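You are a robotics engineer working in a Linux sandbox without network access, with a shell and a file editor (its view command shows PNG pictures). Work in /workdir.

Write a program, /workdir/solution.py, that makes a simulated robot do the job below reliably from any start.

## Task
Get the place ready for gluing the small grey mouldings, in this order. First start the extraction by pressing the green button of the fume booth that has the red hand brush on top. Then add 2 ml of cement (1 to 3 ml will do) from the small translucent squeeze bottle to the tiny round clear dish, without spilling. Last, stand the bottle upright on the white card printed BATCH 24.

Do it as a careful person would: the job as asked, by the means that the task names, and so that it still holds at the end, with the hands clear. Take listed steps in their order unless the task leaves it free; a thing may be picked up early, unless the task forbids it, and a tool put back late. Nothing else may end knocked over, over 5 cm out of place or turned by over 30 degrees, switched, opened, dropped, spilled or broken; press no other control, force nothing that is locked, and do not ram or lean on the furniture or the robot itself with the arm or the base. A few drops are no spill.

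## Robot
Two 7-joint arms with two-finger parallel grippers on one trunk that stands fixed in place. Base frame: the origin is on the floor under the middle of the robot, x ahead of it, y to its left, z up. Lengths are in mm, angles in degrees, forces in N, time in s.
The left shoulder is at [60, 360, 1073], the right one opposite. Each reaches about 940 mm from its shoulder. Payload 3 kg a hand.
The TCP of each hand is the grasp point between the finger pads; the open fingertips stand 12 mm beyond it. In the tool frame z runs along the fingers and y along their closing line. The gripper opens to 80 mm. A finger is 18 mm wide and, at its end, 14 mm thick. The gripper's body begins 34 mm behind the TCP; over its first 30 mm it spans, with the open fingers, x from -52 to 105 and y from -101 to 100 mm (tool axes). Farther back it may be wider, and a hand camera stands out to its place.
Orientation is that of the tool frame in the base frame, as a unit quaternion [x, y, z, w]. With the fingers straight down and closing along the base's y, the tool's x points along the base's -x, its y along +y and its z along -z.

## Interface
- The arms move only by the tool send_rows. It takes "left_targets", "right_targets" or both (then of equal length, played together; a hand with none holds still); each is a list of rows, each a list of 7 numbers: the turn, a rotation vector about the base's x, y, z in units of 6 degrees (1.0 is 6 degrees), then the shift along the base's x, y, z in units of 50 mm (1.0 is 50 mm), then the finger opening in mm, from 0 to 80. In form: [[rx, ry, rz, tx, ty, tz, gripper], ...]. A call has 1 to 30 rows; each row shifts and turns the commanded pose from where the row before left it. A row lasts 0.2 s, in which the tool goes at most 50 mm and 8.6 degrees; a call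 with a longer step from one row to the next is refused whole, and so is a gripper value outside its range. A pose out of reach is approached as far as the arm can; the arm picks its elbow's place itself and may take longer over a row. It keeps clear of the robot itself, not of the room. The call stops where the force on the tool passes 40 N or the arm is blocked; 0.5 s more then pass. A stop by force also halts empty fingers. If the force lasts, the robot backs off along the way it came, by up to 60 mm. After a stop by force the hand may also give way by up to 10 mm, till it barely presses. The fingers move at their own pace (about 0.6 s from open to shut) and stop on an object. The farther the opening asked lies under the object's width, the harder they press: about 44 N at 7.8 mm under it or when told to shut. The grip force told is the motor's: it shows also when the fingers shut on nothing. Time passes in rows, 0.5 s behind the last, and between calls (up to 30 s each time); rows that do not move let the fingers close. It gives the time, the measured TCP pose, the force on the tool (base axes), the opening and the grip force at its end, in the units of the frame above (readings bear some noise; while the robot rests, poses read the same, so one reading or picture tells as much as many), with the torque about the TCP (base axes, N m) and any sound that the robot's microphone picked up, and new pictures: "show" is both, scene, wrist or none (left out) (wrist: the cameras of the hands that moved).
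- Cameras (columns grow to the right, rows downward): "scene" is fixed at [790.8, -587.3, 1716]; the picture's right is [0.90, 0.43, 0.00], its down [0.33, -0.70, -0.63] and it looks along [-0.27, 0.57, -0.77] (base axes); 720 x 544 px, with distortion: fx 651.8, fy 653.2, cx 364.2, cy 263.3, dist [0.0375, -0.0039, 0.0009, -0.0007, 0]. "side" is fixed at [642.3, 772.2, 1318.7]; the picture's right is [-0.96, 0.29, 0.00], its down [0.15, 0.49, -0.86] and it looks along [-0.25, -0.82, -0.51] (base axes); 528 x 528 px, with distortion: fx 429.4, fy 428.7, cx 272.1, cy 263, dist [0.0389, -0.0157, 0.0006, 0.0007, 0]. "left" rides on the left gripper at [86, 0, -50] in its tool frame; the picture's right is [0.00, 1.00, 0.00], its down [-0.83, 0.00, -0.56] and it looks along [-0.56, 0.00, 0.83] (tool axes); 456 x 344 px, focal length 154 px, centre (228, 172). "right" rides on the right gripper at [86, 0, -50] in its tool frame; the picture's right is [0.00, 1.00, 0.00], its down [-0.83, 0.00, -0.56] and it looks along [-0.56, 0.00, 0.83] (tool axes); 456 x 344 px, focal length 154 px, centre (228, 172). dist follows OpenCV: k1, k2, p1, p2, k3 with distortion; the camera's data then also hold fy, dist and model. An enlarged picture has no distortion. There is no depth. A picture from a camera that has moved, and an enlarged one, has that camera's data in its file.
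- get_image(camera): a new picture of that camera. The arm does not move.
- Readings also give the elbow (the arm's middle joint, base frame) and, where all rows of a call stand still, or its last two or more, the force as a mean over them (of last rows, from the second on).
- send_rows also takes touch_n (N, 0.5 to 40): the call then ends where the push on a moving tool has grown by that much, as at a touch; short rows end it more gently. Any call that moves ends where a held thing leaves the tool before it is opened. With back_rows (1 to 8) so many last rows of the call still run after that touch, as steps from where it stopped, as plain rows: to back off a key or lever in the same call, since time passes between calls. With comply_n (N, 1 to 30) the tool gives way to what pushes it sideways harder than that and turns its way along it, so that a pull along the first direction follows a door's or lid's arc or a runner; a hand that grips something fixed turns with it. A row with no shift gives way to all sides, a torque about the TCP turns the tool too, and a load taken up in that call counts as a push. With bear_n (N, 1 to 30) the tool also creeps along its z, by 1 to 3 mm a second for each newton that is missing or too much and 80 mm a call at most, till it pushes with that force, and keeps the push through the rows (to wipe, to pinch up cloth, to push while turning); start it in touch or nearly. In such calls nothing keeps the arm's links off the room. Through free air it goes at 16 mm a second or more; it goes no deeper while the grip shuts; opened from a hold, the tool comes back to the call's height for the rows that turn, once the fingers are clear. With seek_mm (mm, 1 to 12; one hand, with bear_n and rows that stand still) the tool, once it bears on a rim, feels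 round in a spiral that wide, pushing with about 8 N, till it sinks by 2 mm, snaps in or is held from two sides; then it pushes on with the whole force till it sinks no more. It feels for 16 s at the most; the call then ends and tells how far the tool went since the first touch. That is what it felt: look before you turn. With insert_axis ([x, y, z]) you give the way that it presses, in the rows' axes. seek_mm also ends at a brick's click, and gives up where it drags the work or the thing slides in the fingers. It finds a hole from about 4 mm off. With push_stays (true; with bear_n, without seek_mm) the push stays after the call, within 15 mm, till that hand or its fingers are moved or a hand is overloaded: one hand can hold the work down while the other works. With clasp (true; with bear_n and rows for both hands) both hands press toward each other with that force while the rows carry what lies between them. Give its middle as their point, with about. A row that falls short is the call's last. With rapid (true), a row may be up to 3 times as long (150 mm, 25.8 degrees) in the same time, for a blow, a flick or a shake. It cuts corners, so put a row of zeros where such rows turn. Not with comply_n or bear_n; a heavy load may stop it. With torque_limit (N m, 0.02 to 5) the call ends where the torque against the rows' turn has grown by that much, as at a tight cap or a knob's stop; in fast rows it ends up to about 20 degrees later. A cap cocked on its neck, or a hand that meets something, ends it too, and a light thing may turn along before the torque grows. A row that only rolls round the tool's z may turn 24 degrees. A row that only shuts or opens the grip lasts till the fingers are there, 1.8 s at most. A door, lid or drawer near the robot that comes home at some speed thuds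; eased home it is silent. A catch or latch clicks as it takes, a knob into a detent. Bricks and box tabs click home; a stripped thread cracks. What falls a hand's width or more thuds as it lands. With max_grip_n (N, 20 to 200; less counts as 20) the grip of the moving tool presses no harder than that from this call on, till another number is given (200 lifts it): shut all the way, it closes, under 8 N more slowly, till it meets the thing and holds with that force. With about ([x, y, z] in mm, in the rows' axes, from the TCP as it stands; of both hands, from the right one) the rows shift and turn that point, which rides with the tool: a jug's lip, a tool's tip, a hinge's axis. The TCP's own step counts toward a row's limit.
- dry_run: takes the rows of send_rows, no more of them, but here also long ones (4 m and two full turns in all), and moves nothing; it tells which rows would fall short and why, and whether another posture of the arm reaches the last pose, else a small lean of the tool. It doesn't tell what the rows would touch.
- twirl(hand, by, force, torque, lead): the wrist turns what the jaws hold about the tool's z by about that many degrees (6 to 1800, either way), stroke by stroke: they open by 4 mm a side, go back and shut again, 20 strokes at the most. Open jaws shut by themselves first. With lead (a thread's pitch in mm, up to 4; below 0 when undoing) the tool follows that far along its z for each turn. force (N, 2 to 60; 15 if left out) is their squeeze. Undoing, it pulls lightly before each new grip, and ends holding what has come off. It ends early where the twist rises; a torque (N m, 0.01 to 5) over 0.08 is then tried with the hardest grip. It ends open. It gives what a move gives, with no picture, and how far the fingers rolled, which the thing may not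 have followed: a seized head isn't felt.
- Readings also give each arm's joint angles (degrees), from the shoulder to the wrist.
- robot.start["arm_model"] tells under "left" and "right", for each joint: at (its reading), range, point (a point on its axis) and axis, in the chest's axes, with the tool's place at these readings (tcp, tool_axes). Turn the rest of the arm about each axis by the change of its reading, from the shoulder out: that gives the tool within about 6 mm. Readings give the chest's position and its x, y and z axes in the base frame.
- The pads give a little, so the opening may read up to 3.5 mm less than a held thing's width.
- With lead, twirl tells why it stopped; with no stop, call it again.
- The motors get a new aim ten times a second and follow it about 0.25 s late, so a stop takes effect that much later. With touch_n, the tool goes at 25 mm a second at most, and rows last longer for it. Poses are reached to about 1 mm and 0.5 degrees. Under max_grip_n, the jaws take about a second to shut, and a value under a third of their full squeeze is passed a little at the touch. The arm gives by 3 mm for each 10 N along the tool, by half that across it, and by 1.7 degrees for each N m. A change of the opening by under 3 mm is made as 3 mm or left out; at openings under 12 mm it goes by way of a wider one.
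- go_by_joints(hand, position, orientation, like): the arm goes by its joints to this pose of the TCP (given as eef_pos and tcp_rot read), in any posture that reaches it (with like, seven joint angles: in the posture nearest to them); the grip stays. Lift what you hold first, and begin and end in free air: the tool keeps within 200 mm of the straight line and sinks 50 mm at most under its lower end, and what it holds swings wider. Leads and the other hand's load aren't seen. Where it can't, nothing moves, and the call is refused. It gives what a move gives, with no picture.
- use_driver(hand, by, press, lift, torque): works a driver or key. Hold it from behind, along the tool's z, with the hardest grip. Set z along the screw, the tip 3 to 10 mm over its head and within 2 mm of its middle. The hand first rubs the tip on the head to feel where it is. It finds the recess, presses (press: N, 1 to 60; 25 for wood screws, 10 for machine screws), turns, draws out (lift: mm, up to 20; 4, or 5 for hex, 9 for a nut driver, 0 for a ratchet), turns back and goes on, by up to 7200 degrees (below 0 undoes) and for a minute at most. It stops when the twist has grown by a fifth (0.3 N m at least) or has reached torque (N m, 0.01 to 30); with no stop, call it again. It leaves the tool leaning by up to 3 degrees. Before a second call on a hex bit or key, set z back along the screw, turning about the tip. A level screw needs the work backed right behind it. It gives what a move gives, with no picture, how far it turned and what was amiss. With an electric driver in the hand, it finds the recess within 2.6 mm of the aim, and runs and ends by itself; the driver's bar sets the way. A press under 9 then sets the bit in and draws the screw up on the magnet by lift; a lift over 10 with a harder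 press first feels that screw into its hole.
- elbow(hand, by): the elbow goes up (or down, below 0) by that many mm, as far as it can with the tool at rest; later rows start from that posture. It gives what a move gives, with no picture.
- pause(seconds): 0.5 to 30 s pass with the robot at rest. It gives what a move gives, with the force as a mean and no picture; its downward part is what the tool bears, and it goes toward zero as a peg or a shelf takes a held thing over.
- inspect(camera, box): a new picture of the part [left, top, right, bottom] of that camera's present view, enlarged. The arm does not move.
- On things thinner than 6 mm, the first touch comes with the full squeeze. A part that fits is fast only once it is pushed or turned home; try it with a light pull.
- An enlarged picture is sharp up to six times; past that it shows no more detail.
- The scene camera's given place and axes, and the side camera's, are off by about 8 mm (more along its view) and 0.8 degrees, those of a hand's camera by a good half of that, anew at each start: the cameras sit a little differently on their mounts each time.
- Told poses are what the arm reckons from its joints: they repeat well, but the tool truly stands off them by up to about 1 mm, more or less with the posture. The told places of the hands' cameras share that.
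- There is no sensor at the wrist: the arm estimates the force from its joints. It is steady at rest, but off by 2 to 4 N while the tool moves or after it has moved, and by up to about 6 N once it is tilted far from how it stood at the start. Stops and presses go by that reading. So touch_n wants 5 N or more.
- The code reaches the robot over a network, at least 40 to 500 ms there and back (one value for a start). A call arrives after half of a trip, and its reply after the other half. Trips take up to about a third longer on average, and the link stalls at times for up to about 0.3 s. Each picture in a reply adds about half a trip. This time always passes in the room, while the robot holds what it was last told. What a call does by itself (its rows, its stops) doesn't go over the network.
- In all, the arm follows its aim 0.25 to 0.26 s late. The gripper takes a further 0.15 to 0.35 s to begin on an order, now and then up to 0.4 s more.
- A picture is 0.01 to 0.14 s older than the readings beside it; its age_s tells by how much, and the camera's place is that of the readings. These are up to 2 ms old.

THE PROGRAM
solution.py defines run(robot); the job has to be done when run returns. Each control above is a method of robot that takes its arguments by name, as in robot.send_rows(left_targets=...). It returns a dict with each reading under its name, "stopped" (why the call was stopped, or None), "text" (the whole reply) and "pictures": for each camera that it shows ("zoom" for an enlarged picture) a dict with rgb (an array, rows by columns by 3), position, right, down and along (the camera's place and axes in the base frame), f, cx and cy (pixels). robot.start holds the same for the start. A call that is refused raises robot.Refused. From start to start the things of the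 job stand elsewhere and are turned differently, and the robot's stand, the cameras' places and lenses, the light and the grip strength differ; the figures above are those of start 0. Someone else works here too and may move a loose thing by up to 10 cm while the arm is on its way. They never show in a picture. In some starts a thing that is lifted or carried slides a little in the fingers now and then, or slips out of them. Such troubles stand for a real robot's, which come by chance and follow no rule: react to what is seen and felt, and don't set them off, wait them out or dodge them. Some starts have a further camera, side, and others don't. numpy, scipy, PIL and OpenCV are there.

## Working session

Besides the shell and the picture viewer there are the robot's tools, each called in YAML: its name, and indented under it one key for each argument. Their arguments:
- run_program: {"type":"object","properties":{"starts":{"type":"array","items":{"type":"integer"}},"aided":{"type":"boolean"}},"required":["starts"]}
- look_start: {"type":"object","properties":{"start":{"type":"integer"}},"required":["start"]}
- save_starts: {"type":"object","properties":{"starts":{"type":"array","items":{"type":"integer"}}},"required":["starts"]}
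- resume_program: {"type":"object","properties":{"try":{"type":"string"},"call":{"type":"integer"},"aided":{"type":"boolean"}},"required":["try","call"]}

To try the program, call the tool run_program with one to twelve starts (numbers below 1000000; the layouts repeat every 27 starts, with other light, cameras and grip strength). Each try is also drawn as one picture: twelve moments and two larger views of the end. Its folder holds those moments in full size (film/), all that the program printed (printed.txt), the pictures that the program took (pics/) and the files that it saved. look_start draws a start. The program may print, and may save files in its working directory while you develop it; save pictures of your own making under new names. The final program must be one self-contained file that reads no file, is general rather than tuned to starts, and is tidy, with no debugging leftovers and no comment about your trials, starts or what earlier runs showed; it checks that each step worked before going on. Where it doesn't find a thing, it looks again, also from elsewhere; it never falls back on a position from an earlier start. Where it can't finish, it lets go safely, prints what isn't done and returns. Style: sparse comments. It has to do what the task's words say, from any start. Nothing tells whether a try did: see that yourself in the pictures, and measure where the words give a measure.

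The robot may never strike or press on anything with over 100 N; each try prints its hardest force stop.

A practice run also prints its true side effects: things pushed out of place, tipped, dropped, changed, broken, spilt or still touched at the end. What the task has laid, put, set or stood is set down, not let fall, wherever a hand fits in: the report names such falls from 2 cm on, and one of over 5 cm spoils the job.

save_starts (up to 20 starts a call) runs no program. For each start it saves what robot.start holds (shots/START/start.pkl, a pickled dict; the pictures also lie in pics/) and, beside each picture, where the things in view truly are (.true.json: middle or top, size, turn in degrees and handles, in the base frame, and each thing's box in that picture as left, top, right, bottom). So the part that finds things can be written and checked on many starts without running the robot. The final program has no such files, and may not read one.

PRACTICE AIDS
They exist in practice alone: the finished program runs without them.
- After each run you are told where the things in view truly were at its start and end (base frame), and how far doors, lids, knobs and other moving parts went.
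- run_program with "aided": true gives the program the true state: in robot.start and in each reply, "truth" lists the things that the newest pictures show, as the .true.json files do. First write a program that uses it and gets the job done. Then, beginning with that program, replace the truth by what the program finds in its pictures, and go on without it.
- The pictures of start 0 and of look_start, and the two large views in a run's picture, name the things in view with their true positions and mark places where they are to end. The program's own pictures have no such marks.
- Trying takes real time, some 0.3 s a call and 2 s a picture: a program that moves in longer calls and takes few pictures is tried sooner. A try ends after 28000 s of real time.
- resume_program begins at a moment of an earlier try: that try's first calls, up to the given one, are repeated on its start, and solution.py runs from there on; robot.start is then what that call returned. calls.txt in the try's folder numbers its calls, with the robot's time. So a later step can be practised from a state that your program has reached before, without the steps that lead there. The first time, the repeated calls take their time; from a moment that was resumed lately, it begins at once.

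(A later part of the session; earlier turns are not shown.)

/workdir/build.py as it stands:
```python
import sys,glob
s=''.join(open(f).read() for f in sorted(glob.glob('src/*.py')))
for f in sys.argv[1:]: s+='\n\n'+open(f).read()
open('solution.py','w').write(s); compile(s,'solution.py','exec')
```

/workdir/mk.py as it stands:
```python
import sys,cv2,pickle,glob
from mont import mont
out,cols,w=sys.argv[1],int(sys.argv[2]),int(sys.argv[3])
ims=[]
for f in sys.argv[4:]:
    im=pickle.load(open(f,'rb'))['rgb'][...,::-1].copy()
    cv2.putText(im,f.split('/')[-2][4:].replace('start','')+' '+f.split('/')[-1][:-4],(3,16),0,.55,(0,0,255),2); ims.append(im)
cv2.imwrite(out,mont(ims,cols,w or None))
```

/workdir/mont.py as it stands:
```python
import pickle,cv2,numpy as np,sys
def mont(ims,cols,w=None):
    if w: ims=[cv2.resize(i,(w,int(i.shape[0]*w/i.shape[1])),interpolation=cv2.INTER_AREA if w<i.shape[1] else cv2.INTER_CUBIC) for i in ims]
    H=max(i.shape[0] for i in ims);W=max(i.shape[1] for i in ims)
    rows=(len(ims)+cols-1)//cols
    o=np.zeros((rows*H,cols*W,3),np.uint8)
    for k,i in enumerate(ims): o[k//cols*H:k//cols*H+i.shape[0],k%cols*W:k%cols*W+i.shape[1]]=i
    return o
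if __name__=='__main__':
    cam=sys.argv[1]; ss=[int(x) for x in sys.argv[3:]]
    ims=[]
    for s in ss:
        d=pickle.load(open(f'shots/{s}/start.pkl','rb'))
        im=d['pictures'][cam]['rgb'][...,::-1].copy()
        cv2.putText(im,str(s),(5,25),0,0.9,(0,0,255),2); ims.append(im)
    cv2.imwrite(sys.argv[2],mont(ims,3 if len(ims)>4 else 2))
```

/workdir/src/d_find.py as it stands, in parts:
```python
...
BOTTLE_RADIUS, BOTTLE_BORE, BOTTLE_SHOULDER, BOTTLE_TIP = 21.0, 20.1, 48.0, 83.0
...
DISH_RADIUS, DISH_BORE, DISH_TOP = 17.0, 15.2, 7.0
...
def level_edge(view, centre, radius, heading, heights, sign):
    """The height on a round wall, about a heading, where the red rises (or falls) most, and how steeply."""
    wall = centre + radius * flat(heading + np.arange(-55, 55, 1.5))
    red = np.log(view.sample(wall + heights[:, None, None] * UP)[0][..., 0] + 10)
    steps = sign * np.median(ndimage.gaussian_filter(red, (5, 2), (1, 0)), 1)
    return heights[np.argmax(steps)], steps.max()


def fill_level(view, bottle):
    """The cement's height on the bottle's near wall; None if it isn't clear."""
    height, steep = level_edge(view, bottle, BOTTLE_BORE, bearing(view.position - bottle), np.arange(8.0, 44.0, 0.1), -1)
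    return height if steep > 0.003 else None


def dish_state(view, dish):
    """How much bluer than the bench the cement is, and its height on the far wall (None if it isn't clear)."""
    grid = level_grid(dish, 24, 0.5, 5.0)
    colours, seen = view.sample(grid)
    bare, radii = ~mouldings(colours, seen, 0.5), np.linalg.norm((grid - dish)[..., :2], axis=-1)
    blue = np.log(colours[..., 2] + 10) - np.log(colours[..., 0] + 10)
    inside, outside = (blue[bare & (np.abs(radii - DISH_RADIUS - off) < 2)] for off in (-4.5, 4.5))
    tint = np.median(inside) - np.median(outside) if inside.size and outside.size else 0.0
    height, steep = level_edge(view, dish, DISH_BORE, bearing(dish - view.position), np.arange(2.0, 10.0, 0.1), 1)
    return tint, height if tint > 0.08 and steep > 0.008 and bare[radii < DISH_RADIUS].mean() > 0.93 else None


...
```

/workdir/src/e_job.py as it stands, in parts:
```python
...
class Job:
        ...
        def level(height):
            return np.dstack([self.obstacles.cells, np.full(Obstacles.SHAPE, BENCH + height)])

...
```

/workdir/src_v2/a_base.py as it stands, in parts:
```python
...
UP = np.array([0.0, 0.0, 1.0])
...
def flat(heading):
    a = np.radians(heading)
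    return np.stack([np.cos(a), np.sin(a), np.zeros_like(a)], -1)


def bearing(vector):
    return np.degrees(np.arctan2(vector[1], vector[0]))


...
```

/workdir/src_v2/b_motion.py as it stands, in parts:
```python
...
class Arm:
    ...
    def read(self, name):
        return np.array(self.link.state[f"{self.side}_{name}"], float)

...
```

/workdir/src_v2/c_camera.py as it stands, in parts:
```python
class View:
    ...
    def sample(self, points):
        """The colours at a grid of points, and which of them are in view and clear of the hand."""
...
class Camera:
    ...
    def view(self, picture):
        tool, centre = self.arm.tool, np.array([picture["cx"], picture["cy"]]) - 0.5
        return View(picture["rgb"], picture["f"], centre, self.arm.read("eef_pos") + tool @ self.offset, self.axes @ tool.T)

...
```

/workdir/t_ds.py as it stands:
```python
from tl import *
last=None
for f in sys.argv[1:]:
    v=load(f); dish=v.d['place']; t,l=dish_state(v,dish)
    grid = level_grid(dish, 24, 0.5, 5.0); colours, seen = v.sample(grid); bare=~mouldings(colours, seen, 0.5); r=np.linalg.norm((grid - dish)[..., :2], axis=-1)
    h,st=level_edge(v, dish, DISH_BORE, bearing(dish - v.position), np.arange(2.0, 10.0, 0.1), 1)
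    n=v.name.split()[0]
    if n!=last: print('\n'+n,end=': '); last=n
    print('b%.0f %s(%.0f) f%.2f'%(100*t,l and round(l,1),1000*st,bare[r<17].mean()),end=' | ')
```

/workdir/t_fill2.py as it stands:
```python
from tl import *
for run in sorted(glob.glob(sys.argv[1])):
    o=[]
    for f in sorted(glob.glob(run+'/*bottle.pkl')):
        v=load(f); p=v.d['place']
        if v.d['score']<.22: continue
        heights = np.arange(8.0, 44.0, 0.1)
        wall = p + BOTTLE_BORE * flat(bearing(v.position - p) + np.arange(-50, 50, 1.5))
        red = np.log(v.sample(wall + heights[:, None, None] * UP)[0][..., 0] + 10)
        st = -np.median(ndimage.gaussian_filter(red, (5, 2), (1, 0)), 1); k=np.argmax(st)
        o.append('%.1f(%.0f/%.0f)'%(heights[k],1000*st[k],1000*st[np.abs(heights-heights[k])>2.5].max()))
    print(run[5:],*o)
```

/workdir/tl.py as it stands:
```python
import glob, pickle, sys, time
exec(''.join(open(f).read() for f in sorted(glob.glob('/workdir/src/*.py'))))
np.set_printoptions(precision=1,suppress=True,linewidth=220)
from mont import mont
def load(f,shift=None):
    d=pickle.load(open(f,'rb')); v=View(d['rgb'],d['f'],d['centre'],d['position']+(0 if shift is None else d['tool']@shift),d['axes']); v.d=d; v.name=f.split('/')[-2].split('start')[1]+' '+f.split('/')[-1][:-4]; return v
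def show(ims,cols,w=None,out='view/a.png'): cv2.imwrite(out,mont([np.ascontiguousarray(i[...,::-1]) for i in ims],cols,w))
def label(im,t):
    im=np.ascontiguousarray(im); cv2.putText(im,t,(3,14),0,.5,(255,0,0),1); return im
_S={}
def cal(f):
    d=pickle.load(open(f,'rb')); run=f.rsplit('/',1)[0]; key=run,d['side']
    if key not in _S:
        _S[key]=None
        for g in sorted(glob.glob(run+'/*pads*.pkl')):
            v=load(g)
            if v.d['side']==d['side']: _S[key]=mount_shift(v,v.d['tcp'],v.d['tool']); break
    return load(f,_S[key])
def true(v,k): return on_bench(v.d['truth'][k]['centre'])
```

```bash
cd /workdir; python t_ds.py runs/046_start1{17,19,22}/*_level.pkl; echo; python t_fill2.py 'runs/046*'; python mk.py view/a.png 6 304 $(ls runs/046_start122/*bottle.pkl | sed -n 2p) runs/046_start122/*level.pkl $(ls runs/046_start117/*level.pkl | head -1) $(ls runs/046_start119/*level.pkl | head -1) $(ls runs/046_start118/*level.pkl | sed -n '1p;2p') runs/046_start111/*level.pkl
```

```text
117: b12 None(8) f1.00 | b5 None(6) f1.00 | b12 5.5(9) f1.00 | 
119: b10 None(7) f1.00 | b3 None(7) f1.00 | b11 8.3(14) f1.00 | 
122: b10 None(7) f0.64 | b10 None(8) f0.63 | b10 None(8) f0.63 | b10 None(7) f0.63 | b10 None(7) f0.49 | b11 None(13) f0.72 | b11 None(15) f0.77 | b10 None(11) f0.68 | 
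046_start111 43.1(0/0) 24.8(6/2) 10.3(2/2)
046_start114 9.7(0/0) 24.7(5/1) 25.0(5/1)
046_start116 10.8(0/0) 23.6(8/0) 24.5(6/2)
046_start117 24.7(1/1) 24.3(7/1) 24.4(7/1) 23.8(7/1) 25.8(2/2)
046_start118 32.9(0/0) 24.5(6/0) 23.7(6/1) 23.7(6/2) 24.9(6/3)
046_start119 24.7(0/0) 23.7(7/0) 24.9(3/2)
046_start120 41.9(0/0) 24.1(5/1) 30.4(8/4)
046_start122 17.0(0/0) 25.4(3/2) 22.9(4/3)
```

View /workdir/view/a.png

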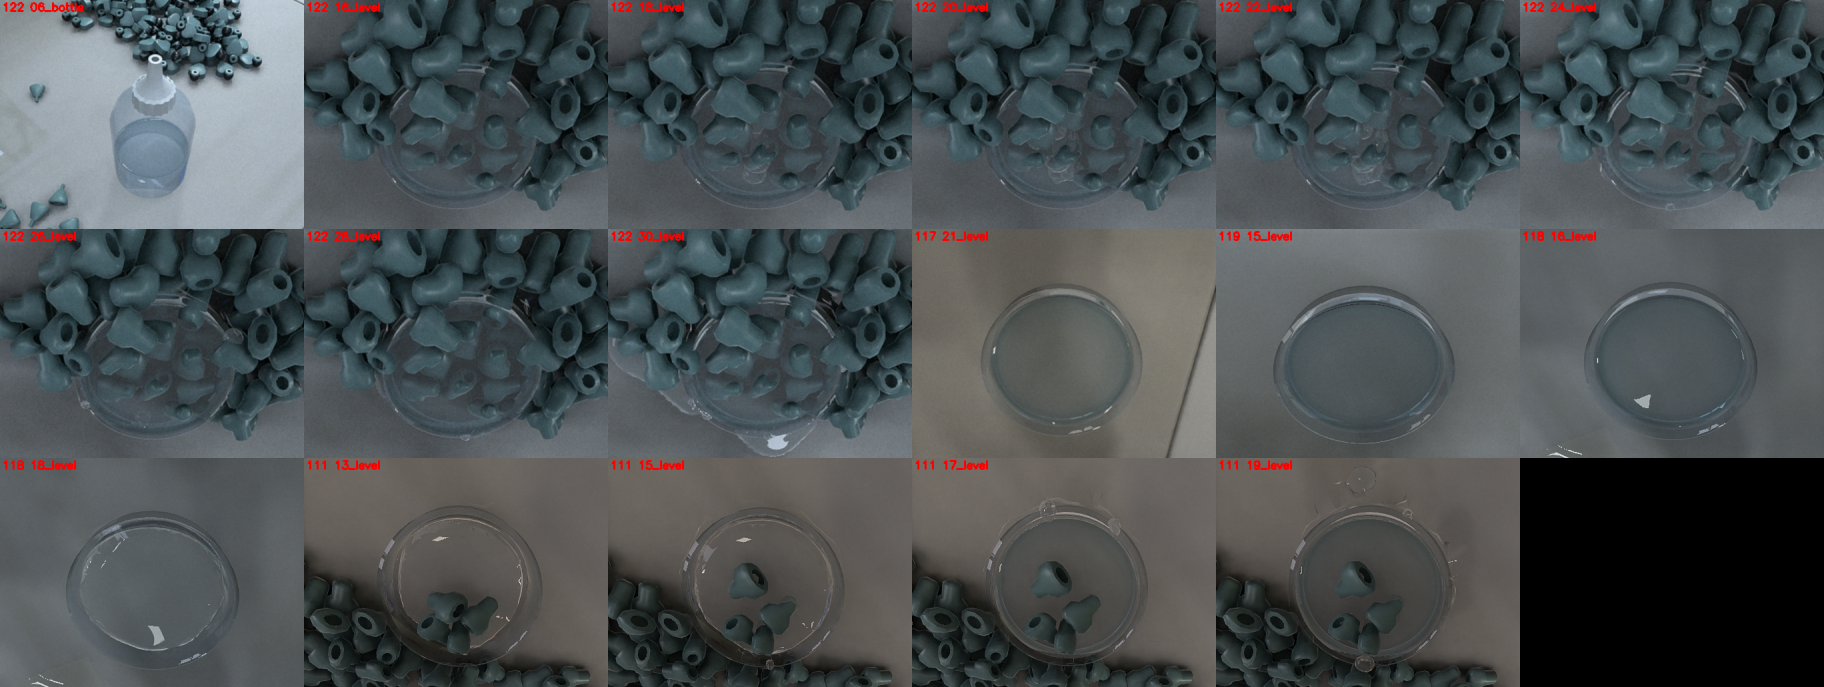

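```bash
cd /workdir && cat > t_lv13.py <<'E'
from tl import *
def edge(view, centre, radius, heading, heights, sign):
    wall = centre + radius * flat(heading + np.arange(-55, 55, 1.5))
    L = np.log(view.sample(wall + heights[:, None, None] * UP)[0] + 10)
    st = sign * np.median(ndimage.gaussian_filter(L[...,0]-L[...,1:].mean(-1), (5, 2), (1, 0)), 1); k=np.argmax(st)
    return '%.1f(%.0f/%.0f)'%(heights[k],1e4*st[k],1e4*max(st[np.abs(heights-heights[k])>1.8].max(),0))
for run in sorted(glob.glob('runs/04[56]_*')+glob.glob('runs/039*')+glob.glob('runs/02[378]*')):
    o=[]
    for f in sorted(glob.glob(run+'/*bottle.pkl'))[1:2]:
        v=load(f); p=v.d['place']; o.append('F'+edge(v,p,BOTTLE_BORE,bearing(v.position-p),np.arange(8,44,.1),-1))
    for f in sorted(glob.glob(run+'/*level.pkl')) if run>'runs/045' else []:
        v=load(f); p=v.d['place']; e=edge(v,p,DISH_BORE,bearing(p-v.position),np.arange(2,10,.1),1)
        o.append(('' if dish_state(v,p)[0]>.07 else 'x')+e)
    print(run[14:],int(run[14:])%27,*o)
E
python t_lv13.py
```

```text
77 23 F24.4(15/4)
82 1 F25.2(10/5)
83 2 F24.4(11/8)
85 4 F24.5(18/9)
86 5 F24.4(18/5)
88 7 F24.0(12/3)
83 2 F24.1(14/4)
110 2 F24.0(18/5)
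56 2 F23.7(16/5)
109 1 F25.2(12/4)
112 4 F24.1(15/4)
115 7 F24.6(8/3)
137 2 F23.9(15/3)
109 1 F25.3(13/3) x4.7(31/5) x4.7(27/6) x4.6(31/6) 3.9(37/11) 3.9(36/10) 3.9(40/6) 4.5(39/3) 4.5(38/3) 4.4(42/1)
112 4 F24.7(16/4) 4.5(49/30) x8.8(29/1) x8.7(29/1) x8.7(29/1) 6.5(50/28) 7.9(69/9)
113 5 F24.5(20/3) 3.4(53/30) x8.0(30/1) x8.0(30/1) x7.9(30/2) 5.1(52/30) 6.0(67/33) 7.0(71/15)
137 2 F24.3(16/5) 4.2(51/28) 5.3(52/29) 6.6(60/33) 7.4(75/8)
111 3 F24.9(13/4) x3.1(10/0) x4.0(9/0) 3.4(42/0) 4.3(36/0)
114 6 F24.8(14/2)
116 8 F23.7(15/3) 4.8(50/27) x9.0(28/0) 7.1(48/28) 8.3(68/0)
117 9 F24.5(13/3) 4.3(40/28) x8.4(28/0) 5.9(46/28)
118 10 F24.5(16/4) 4.7(34/27) x8.5(29/0) x8.4(26/1) x8.6(27/1) x8.0(28/1) 5.8(41/28) 7.6(55/14)
119 11 F23.6(19/3) 5.1(40/22) x9.2(20/3) 8.0(48/9)
120 12 F24.4(9/6) 4.3(53/26) x8.5(28/3) 6.1(56/28) 7.2(66/25)
122 14 F25.2(11/5) 5.9(36/26) 5.6(36/25) 6.0(37/27) 5.8(32/25) 4.5(35/22) 8.0(39/13) 7.9(54/6) 5.8(34/24)
```

```bash
cd /workdir && python - <<'E'
p='src/d_find.py'; s=open(p).read()
def rep(a,b,n=1):
    global s
    assert s.count(a)>=1,a
    s=s.replace(a,b)
rep('''    red = np.log(view.sample(wall + heights[:, None, None] * UP)[0][..., 0] + 10)
''','''    red = np.log(view.sample(wall + heights[:, None, None] * UP)[0] + 10) @ [1.0, -0.35, -0.35]
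''')
rep('steep > 0.003 else','steep > 0.0012 else'); rep('steep > 0.008 and','steep > 0.003 and')
open(p,'w').write(s)
E
python t_ds.py runs/046_start1{16,17,18,19,20}/*_level.pkl | sed 's/ f1.00//g'; echo; python - <<'E'
from tl import *
for run in sorted(glob.glob('runs/04[56]_*')):
    v=load(sorted(glob.glob(run+'/*bottle.pkl'))[1]); p=v.d['place']; print('%.1f %.4f'%level_edge(v,p,BOTTLE_BORE,bearing(v.position-p),np.arange(8,44,.1),-1),end=' | ')
E
ls runs/046_start118/*.pkl | sed 's/.*\///;s/.pkl//' | tr '\n' ' '; python mk.py view/a.png 5 364 runs/046_start118/{17,19,20,25,26,30,31}_hold.pkl runs/046_start118/*_dish.pkl 2>&1 | tail -1
```

```text
116: b10 4.9(8) | b3 None(4) | b10 7.1(8) | b11 8.3(11) | 
117: b12 4.1(5) | b5 None(3) | b12 5.5(6) | 
118: b9 4.5(5) | b2 None(4) | b3 None(3) | b3 None(3) | b3 None(3) | b9 5.9(7) | b10 7.1(8) | 
119: b10 5.2(5) | b3 None(3) | b11 8.2(8) | 
120: b13 4.2(9) | b4 None(3) | b13 6.1(9) | b14 7.1(11) f0.99 | 
24.9 0.0023 | 24.6 0.0029 | 24.4 0.0032 | 24.3 0.0029 | 24.8 0.0029 | 24.8 0.0025 | 23.7 0.0033 | 24.4 0.0029 | 24.4 0.0029 | 23.7 0.0034 | 24.2 0.0020 | 25.3 0.0016 | 01_survey 02_survey 03_bottle 04_card 05_dish 06_bottle 07_hold 08_hold 09_hold 10_hold 11_hold 12_hold 13_hold 14_hold 15_dish 16_level 17_hold 18_level 19_hold 20_hold 21_hold 22_hold 23_dish 24_level 25_hold 26_hold 27_hold 28_hold 29_dish 30_level 31_hold 32_hold 33_hold 34_bottle 35_bottle 36_hold 37_hold 38_hold 39_hold 40_dish 41_level 42_hold 43_level 44_hold 45_level 46_hold 47_hold 48_hold 49_hold 50_hold 51_hold 52_hold 53_hold 54_card 55_hold 56_hold 57_hold 58_bottle FileNotFoundError: [Errno 2] No such file or directory: 'runs/046_start118/30_hold.pkl'
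```

```bash
cd /workdir && python mk.py view/a.png 5 364 runs/046_start118/{17,19,22,25,28,31,32}_hold.pkl runs/046_start118/{15,23,29}_dish.pkl; grep -n "" runs/046_start118/calls.txt | sed -n '52,70p' | cut -c1-150
```

```text
52:52 74.4 s inspect
53:53 77.8 s send_rows
54:54 80.8 s pause
55:55 80.9 s inspect
56:56 82.5 s send_rows
57:57 84.4 s send_rows
58:58 86.0 s send_rows
59:59 88.0 s send_rows
60:60 89.5 s send_rows
61:61 89.6 s inspect
62:62 92.2 s send_rows
63:63 93.5 s send_rows
64:64 96.1 s send_rows
65:65 98.1 s send_rows
66:66 101.1 s pause
67:67 101.2 s inspect
68:68 102.8 s send_rows
69:69 105.0 s send_rows
70:70 106.6 s send_rows
```

View /workdir/view/a.png

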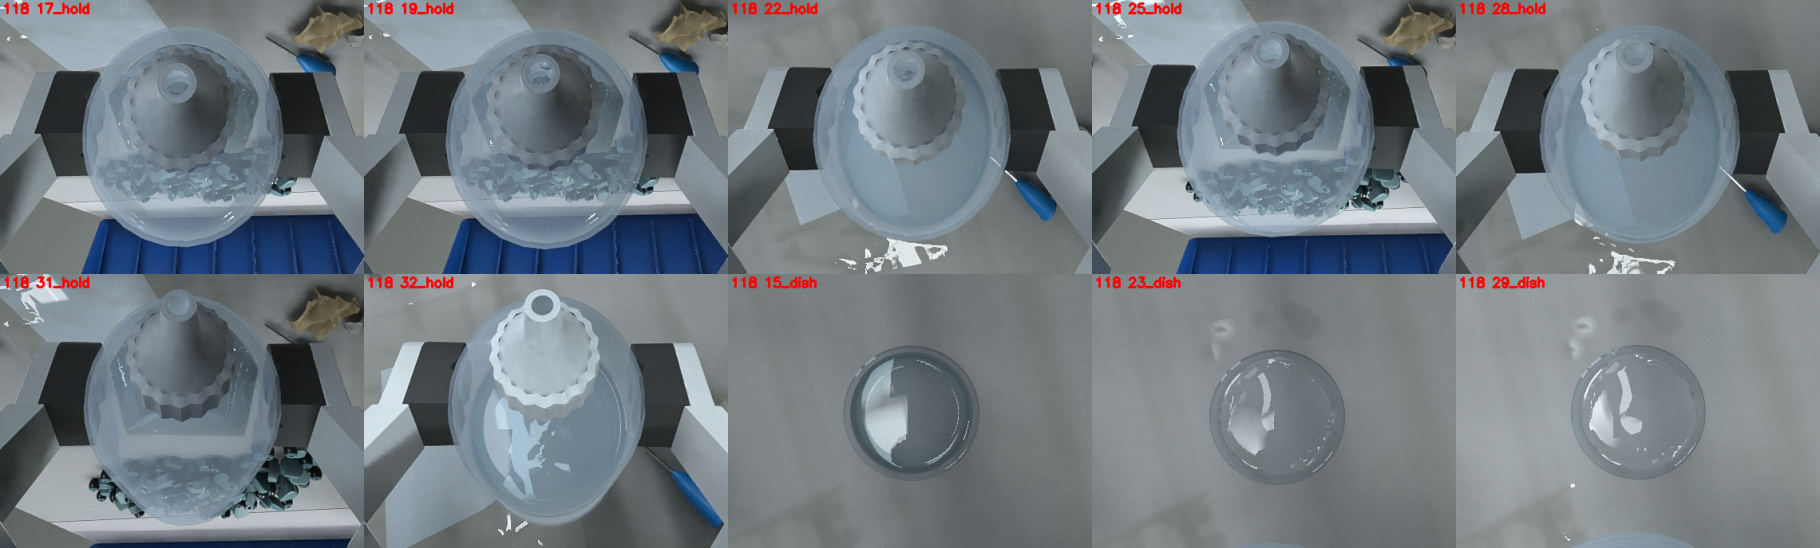

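```bash
cd /workdir && cat > r3.py <<'E'
import pickle
def run(robot):
    P=np.array([765.,250,765]); print(robot.start['left_force'],robot.start['left_eef_pos'],robot.start['right_eef_pos'])
    for k,c in enumerate(('scene','side')):
        try: p=robot.get_image(camera=c)['pictures'][c]
        except Exception as e: continue
        l=np.array([p[a] for a in ('right','down','along')])@(P-p['position']); u=np.array([p['cx'],p['cy']])+p['f']*l[:2]/l[2]
        r=robot.inspect(camera=c,box=[int(u[0]-60),int(u[1]-45),int(u[0]+60),int(u[1]+45)])['pictures']['zoom']
        pickle.dump(dict(rgb=r['rgb']),open(f'{k:02d}_{c}.pkl','wb'))
E
python build.py r3.py
```

```text
(no output)
```

resume_program:
  try: "046_start118"
  call: 67

```text
start 118: the program ran to its end; ended at 102 s after 4 calls; force stops 0; side effects: glue bottle tipped; harm booked: pinch n (glue bottle, law squeeze: 0.0 to 17.4); glue bottle is still touched; picture: runs/047_start118/film.png
truly, at the start (base frame, mm): green start button of the left fume booth middle [894.0, -163.0, 898.0], slid to -0.0 (shut 0.0, open 4.0); squeeze bottle of plastic cement middle [622.0, 393.0, 791.0], turned 19.0 degrees; clear cement dish middle [784.0, 321.0, 753.0], turned 58.0 degrees; batch card middle [528.0, 222.0, 751.0], turned -87.0 degrees; cone peg middle [636.0, 254.0, 752.0], turned 150.0 degrees; cone peg middle [656.0, 270.0, 752.0], turned -70.0 degrees; cone peg middle [652.0, 251.0, 752.0], turned 160.0 degrees; plain-headed moulding middle [700.0, 327.0, 754.0], turned -65.0 degrees; cone peg middle [670.0, 271.0, 752.0], turned 10.0 degrees; cone peg middle [644.0, 237.0, 752.0], turned -30.0 degrees; cone peg middle [682.0, 258.0, 752.0], turned -120.0 degrees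; cone peg middle [665.0, 245.0, 752.0], turned -10.0 degrees; cone peg middle [636.0, 223.0, 752.0], turned 70.0 degrees; cone peg middle [657.0, 231.0, 752.0], turned 25.0 degrees; cone peg middle [680.0, 242.0, 752.0], turned 110.0 degrees; cone peg middle [659.0, 213.0, 752.0], turned -140.0 degrees
truly, at the end (base frame, mm): green start button of the left fume booth middle [894.0, -163.0, 898.0], slid to -0.0 (shut 0.0, open 4.0); squeeze bottle of plastic cement middle [771.0, 271.0, 792.0], turned -7.0 degrees; clear cement dish middle [784.0, 321.0, 753.0], turned 58.0 degrees; batch card middle [528.0, 222.0, 751.0], turned -87.0 degrees; crumpled tape scrap middle [807.0, 235.0, 753.0], turned -125.0 degrees; blue dispensing needle middle [798.0, 218.0, 753.0], turned -148.0 degrees; crumpled tape scrap middle [825.0, 226.0, 753.0], turned -40.0 degrees; cone peg middle [682.0, 258.0, 752.0], turned -120.0 degrees; cone peg middle [680.0, 242.0, 752.0], turned 110.0 degrees; thumb key of the lighter middle [857.0, 231.0, 756.0], slid to -0.0 (shut 0.0, open 5.0); plain-headed moulding middle [700.0, 327.0, 754.0], turned -65.0 degrees; cone peg middle [732.0, 177.0, 752.0], turned 50.0 degrees; cone peg middle [670.0, 271.0, 752.0], turned 10.0 degrees; plate moulding middle [869.0, 269.0, 752.0], turned 10.0 degrees; plain-headed moulding middle [850.0, 331.0, 754.0], turned 110.0 degrees; cone peg middle [665.0, 245.0, 752.0], turned -10.0 degrees
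truly, parts that move: green start button of the left fume booth slides from 0 (shut) to 4 (open) mm: -0 at the start, -0 to 3.7 on the way, -0 at the end; red stop button of the left fume booth slides from 0 (shut) to 4 (open) mm: -0 at the start, -0 to -0 on the way, -0 at the end; fan speed knob of the left fume booth turns from 0 (shut) to 120 (open) degrees: 0 at the start, 0 to 0 on the way, 0 at the end; thumb key of the lighter slides from 0 (shut) to 5 (open) mm: -0 at the start, -0 to -0 on the way, -0 at the end
[-0.6, -2.1, -1.6] [770.0, 266.5, 791.3] [400.6, -470.1, 1208.8]
```

```bash
cd /workdir && python mk.py view/a.png 2 700 runs/047_start118/*.pkl
```

```text
(no output)
```

View /workdir/view/a.png

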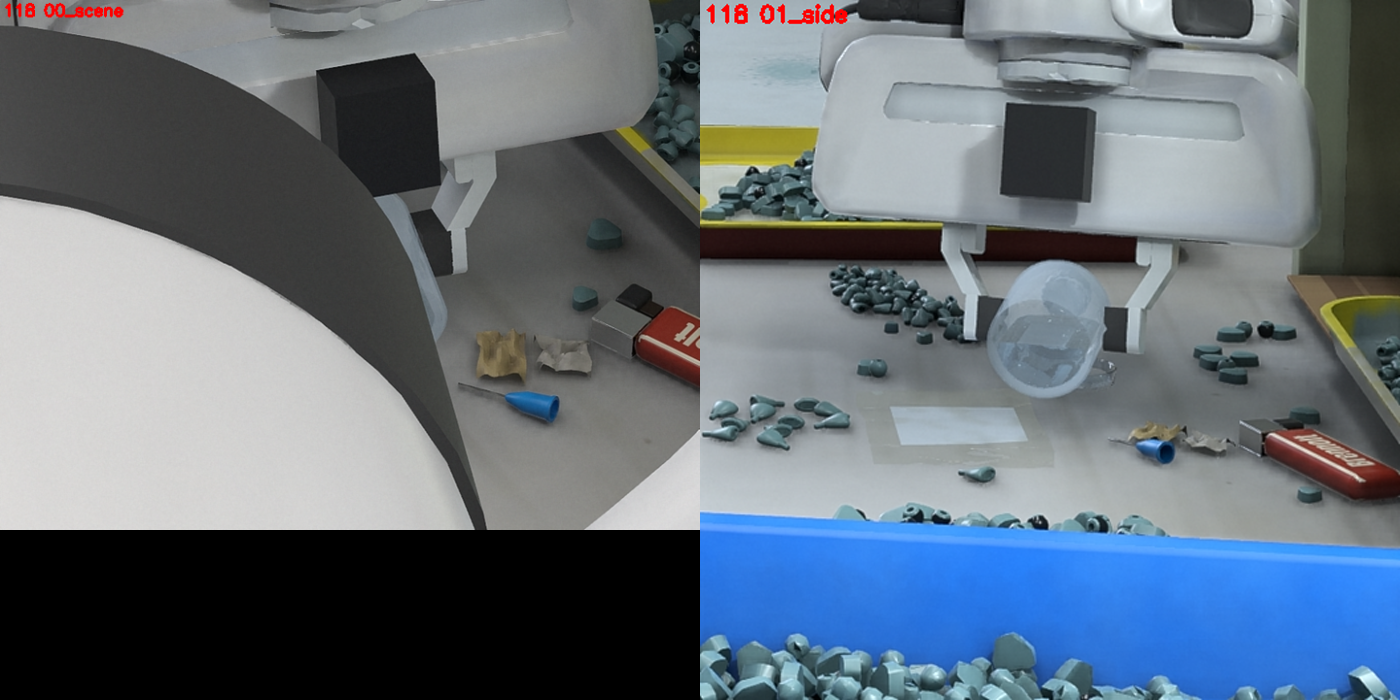

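```bash
cd /workdir && ls && wc -l src/*.py && cat src/a_base.py src/b_motion.py
```

```text
build.py
dev.py
e1.py
e10.py
e11.py
e12.py
e2.py
e3.py
e4.py
e5.py
e6.py
e7.py
e8.py
e9.py
kin.py
lev1.py
lib0.py
mk.py
mont.py
mp.py
orth.py
ov.py
pics
r1.py
r2.py
r2base.py
r3.py
runs
shots
solution.py
src
src_v1
src_v2
start0
t_bot.py
t_but.py
t_cal.py
t_card.py
t_d2.py
t_dish.py
t_dish3.py
t_ds.py
t_feas.py
t_fill.py
t_fill2.py
t_geo.py
t_h2.py
t_h3.py
t_hold.py
t_hold2.py
t_lev.py
t_lev2.py
t_lev3.py
t_lev4.py
t_lev5.py
t_lev6.py
t_lv10.py
t_lv11.py
t_lv12.py
t_lv13.py
t_lv7.py
t_lv8.py
t_lv9.py
t_pad.py
t_pitch.py
t_plane.py
t_prof.py
t_pz.py
t_rect.py
t_scan.py
t_sing.py
tab.py
tl.py
view
x1.py
x2.py
x3.py
x4.py
x5.py
   62 src/a_base.py
  229 src/b_motion.py
  152 src/c_camera.py
  189 src/d_find.py
  506 src/e_job.py
 1138 total
"""Start the booth's extraction, dose cement into the dish, stand the bottle on the card."""
from collections import namedtuple
from functools import partial

import cv2
import numpy as np
from scipy import ndimage, signal
from scipy.spatial.transform import Rotation

# Lengths in mm, angles in degrees. A pose is (x, y, z, heading, pitch): the heading points to the
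# hand camera's side, and the pitch swings the fingers from straight down toward the heading.
BENCH = 750.0
UP = np.array([0.0, 0.0, 1.0])
GOOD_MARGIN, LEAST_MARGIN = 20.0, 4.0
OPEN, SHUT = 80.0, 0.0


class Failure(Exception):
    pass


class NoWay(Failure):
    pass


class Slipped(Failure):
    pass


class Slid(Failure):
    pass


def flat(heading):
    a = np.radians(heading)
    return np.stack([np.cos(a), np.sin(a), np.zeros_like(a)], -1)


def bearing(vector):
    return np.degrees(np.arctan2(vector[1], vector[0]))


def wrap(angle, period=360.0):
    return (angle + period / 2) % period - period / 2


def on_bench(point, height=0.0):
    return np.array([point[0], point[1], BENCH + height])


def attitude(heading, pitch):
    ahead = flat(heading)
    c, s = np.cos(np.radians(pitch))[..., None], np.sin(np.radians(pitch))[..., None]
    return np.stack([c * ahead + s * UP, np.cross(ahead, UP), s * ahead - c * UP], -1)


def pose(point, heading, pitch):
    return np.array([*point, heading, pitch], float)


def gap(a, b):
    return float(np.hypot(a[0] - b[0], a[1] - b[1]))


class Chain:
    """Kinematics of one arm, for many postures at once."""

    def __init__(self, start, side):
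        model = start["arm_model"][side]
        chest, axes = np.array(start["chest position"]), np.array(start["chest axes"])
        self.zero = np.array(model["at"])
        self.limits = np.array(model["range"])
        self.points = np.array(model["point"]) @ axes + chest
        self.axes = np.array(model["axis"]) @ axes
        self.tcp = np.array(model["tcp"]) @ axes + chest
        self.tool = Rotation.from_matrix((np.array(model["tool_axes"]) @ axes).T).as_matrix()

    def forward(self, joints):
        turn, shift = np.tile(np.eye(3), (len(joints), 1, 1)), 0.0
        points, axes = [], []
        for point, axis, angle in zip(self.points, self.axes, np.radians(joints - self.zero).T):
            points.append(turn @ point + shift)
            axes.append(turn @ axis)
            turn = turn @ Rotation.from_rotvec(np.outer(angle, axis)).as_matrix()
            shift = points[-1] - turn @ point
        return turn @ self.tcp + shift, turn @ self.tool, np.stack(points, 1), np.stack(axes, 1)

    def track(self, joints, poses):
        """Least-motion step to the poses; gives the joints, their places and the miss in mm."""
        wanted = attitude(poses[:, 3], poses[:, 4])
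        for _ in range(3):
            tcp, tool, points, axes = self.forward(joints)
            twist = Rotation.from_matrix(wanted @ tool.transpose(0, 2, 1)).as_rotvec()
            miss = np.hstack([(poses[:, :3] - tcp) / 300, twist])
            jac = np.concatenate([np.cross(axes, tcp[:, None] - points) / 300, axes], 2)
            push = np.linalg.solve(jac.transpose(0, 2, 1) @ jac + 1e-4 * np.eye(6), miss[..., None])
            joints = joints + np.degrees(jac @ push)[..., 0]
        return joints, points, 300 * np.linalg.norm(miss, axis=1)


class Obstacles:
    """What stands about, as footprints with a top and a bottom height over the bench."""
    CELL, CORNER, SHAPE = 3.0, np.array([-300.0, -1200.0]), (530, 800)

    def __init__(self):
        self.layers = {}
        self.cells = np.moveaxis(np.indices(self.SHAPE), 0, -1) * self.CELL + self.CORNER

    def put(self, name, mask, top, bottom=-BENCH):
        self.layers.pop(name, None)
        if mask.any():
            self.layers[name] = (ndimage.distance_transform_edt(~mask) * self.CELL, top, bottom)

    def disc(self, centre, radius):
        return np.linalg.norm(self.cells - centre[:2], axis=-1) <= radius

    def index(self, points):
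        index = np.rint((points[..., :2] - self.CORNER) / self.CELL).astype(int)
        return tuple(np.moveaxis(np.clip(index, 0, np.array(self.SHAPE) - 1), -1, 0))

    def distance(self, points, names):
        return np.min([self.layers[name][0][self.index(points)] for name in names if name in self.layers], 0)

    def clearance(self, points, radii, skip=()):
        """Least gap to anything; heights are known better than outlines, so they count threefold."""
        i, j = self.index(points)
        height = points[..., 2] - BENCH
        free = 3 * (height - radii)
        for name, (distance, top, bottom) in self.layers.items():
            if name not in skip:
                over = np.maximum(height - top, bottom - height)
                apart = np.hypot(distance[i, j], np.maximum(over, 0))
                free = np.minimum(free, np.maximum(apart - radii, 3 * (over - radii)))
        return free.min(-1)


# Outline of the hand in tool axes, as balls (x, y, z, radius).
HAND = np.array(
    [(x, y, z, 0) for x in (-10, 10) for y in (-56, -34, 34, 56) for z in (12, -15)]
    + [(x, y, z, 0) for x in (-32, 32) for y in range(-100, 101, 25) for z in (-36, -70, -100)]
    + [(x, y, z, 0) for x, z in ((-52, -43), (-52, -75), (101, -53), (112, -72), (78, -42))
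       for y in (-24, -8, 8, 24)]
    + [(-72, y, -110, 0) for y in (-60, -30, 0, 30, 60)]
    + [(0, 0, z, 52) for z in (-140, -180, -215)], float)


class Link:
    """The robot, with its latest readings."""

    def __init__(self, robot):
        self.robot, self.state = robot, dict(robot.start)

    def call(self, control, **arguments):
        try:
            reply = getattr(self.robot, control)(**arguments)
        except self.robot.Refused as refusal:
            raise Failure(f"the robot refused a call ({refusal})") from None
        self.state.update(reply)
        return reply


class Arm:
    def __init__(self, link, side, obstacles):
        self.link, self.side, self.obstacles = link, side, obstacles
        self.chain = Chain(link.robot.start, side)
        self.shoulder = self.chain.points[0]
        self.opening, self.hold = OPEN, None
        self.camera = Camera(self)

    def read(self, name):
        return np.array(self.link.state[f"{self.side}_{name}"], float)

    @property
    def tool(self):
        return Rotation.from_quat(self.read("tcp_rot")).as_matrix()

    @property
    def pose(self):
        x, y, z = self.tool.T
        return pose(self.read("eef_pos"), bearing([-y[1], y[0]]), np.degrees(np.arctan2(x[2], -z[2])))

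    def rate(self, routes, skip, skip_from):
        """Worst margin on each route: degrees to a joint's limit, or mm to an obstacle."""
        balls = np.vstack([HAND, self.hold.balls()]) if self.hold else HAND
        joints = np.tile(self.read("joint angles"), (len(routes), 1))
        worst = np.full(len(routes), GOOD_MARGIN)
        along = np.linspace(0, 1, 5)[:, None]
        low, high = self.chain.limits.T
        at = np.tile(self.pose, (len(routes), 1))
        for leg, goal in enumerate(routes.transpose(1, 0, 2)):
            ignored = skip if leg >= skip_from else ()
            steps = int(np.max(np.abs(goal - at) / [15, 15, 15, 6, 6])) + 1
            for share in np.arange(1, steps + 1) / steps:
                live = worst > 0
                if not live.any():
                    return worst
                now = (at + share * (goal - at))[live]
                moved, points, miss = self.chain.track(joints[live], now)
                hand = now[:, None, :3] + balls[:, :3] @ attitude(now[:, 3], now[:, 4]).transpose(0, 2, 1)
                forearm = points[:, None, 4] * (1 - along) + points[:, None, 3] * along
                worst[live] = np.min([
                    worst[live], 30 - 10 * miss, 40 - np.abs(moved - joints[live]).max(1),
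                    np.minimum(moved - low, high - moved).min(1),
                    self.obstacles.clearance(hand, balls[:, 3], ignored),
                    self.obstacles.clearance(forearm, 72.0, ignored)], 0)
                joints[live] = moved
            at = goal
        return worst

    def choose(self, plans, bonus=0.0, leads=None, skip=()):
        """The best of the plans (lists of poses) as (its index, the way there, its poses)."""
        here, routes, indices = self.pose, [], []
        for index, plan in enumerate(np.array(plans, float)):
            for turns in (-720, -360, 0, 360, 720):
                turned = plan + [0, 0, 0, turns, 0]
                if abs(turned[0, 3] - here[3]) <= 270:
                    for lead in (leads or self.free_leads)(here, turned[0]):
                        routes.append([*lead, *turned])
                        indices.append(index)
        routes, count = np.array(routes), len(lead)
        margins = self.rate(routes, skip, count + 1)
        steps = np.abs(np.diff(routes, axis=1, prepend=np.tile(here, (len(routes), 1, 1))))
        effort = (steps / [150, 150, 150, 60, 60]).sum((1, 2))
        merit = margins - 0.6 * effort + np.broadcast_to(bonus, len(plans))[indices]
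        best = np.argmax(np.where(margins > LEAST_MARGIN, merit, -np.inf))
        if margins[best] <= LEAST_MARGIN:
            raise NoWay("no safe way for the arm was found")
        return indices[best], routes[best, :count + 1], routes[best, count + 1:]

    def free_leads(self, start, goal):
        """Ways through free air: straight, over the top, or by way of an easy posture."""
        def raised(p, z, pitch):
            return pose([p[0], p[1], max(p[2], z)], p[3], pitch)
        middle = (start + goal) / 2
        easy = pose(on_bench(self.shoulder, 330) + 420 * flat(bearing(middle[:3] - self.shoulder)), middle[3], 0)
        return [[start, start, goal],
                [raised(start, BENCH + 200, start[4]), raised(middle, BENCH + 200, middle[4]),
                 raised(goal, BENCH + 200, goal[4])],
                [raised(start, BENCH + 200, start[4]), raised(middle, BENCH + 280, 0),
                 raised(goal, BENCH + 200, goal[4])],
                [raised(start, BENCH + 200, start[4]), easy, raised(goal, BENCH + 200, goal[4])]]

    def reach(self, poses, **options):
        """Go to the best one of the poses, and give its index."""
        index, way, _ = self.choose([[p] for p in poses], **options)
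        self.go(way)
        return index

    def send(self, rows, openings=None, **options):
        rows = np.c_[rows, np.full(len(rows), self.opening) if openings is None else openings]
        self.opening = rows[-1, -1]
        reply = self.link.call("send_rows", **{f"{self.side}_targets": rows.tolist()}, **options)
        if "left the tool" in (reply["stopped"] or ""):
            raise Slipped("the bottle slipped out of the fingers")
        if reply["stopped"] and "touch_n" not in options:
            raise Failure(f"the arm was stopped ({reply['stopped']})")
        return reply

    def follow(self, path, **options):
        """Pass through the poses, one a row."""
        tools = np.concatenate([self.tool[None], attitude(path[:, 3], path[:, 4])])
        turns = Rotation.from_matrix(tools[1:] @ tools[:-1].transpose(0, 2, 1)).as_rotvec(degrees=True)
        shifts = np.diff(path[:, :3], axis=0, prepend=self.read("eef_pos")[None])
        reply = self.send(np.hstack([turns / 6, shifts / 50]), **options)
        twist = np.degrees(Rotation.from_matrix(self.tool @ tools[-1].T).magnitude())
        if not reply["stopped"] and (np.linalg.norm(self.read("eef_pos") - path[-1, :3]) > 7 or twist > 3):
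            raise Failure("the arm fell short of its aim")
        return reply

    def path(self, route, step, turn):
        """Poses from here along the route, so many mm and degrees apart at most."""
        at, path = self.pose, []
        route = np.array(route, float)
        route[:, 3] -= 360 * round((route[0, 3] - at[3]) / 360)
        for goal in route:
            count = int(np.ceil(max(np.linalg.norm((goal - at)[:3]) / step, np.hypot(*(goal - at)[3:]) / turn) - 0.01))
            path += [at + (goal - at) * k / count for k in range(1, count + 1)]
            at = goal
        return np.array(path or [at])

    def go(self, route, step=40.0, turn=7.0, **options):
        path = self.path(route, step, turn)
        for part in np.array_split(path, -(-len(path) // 30)):
            reply = self.follow(part, **options)
            if reply["stopped"]:
                break
        return reply

    def fingers(self, opening, rows=4, **options):
        self.send(np.zeros((rows, 6)), np.full(rows, opening), **options)
        return float(self.read("grip_force"))
```

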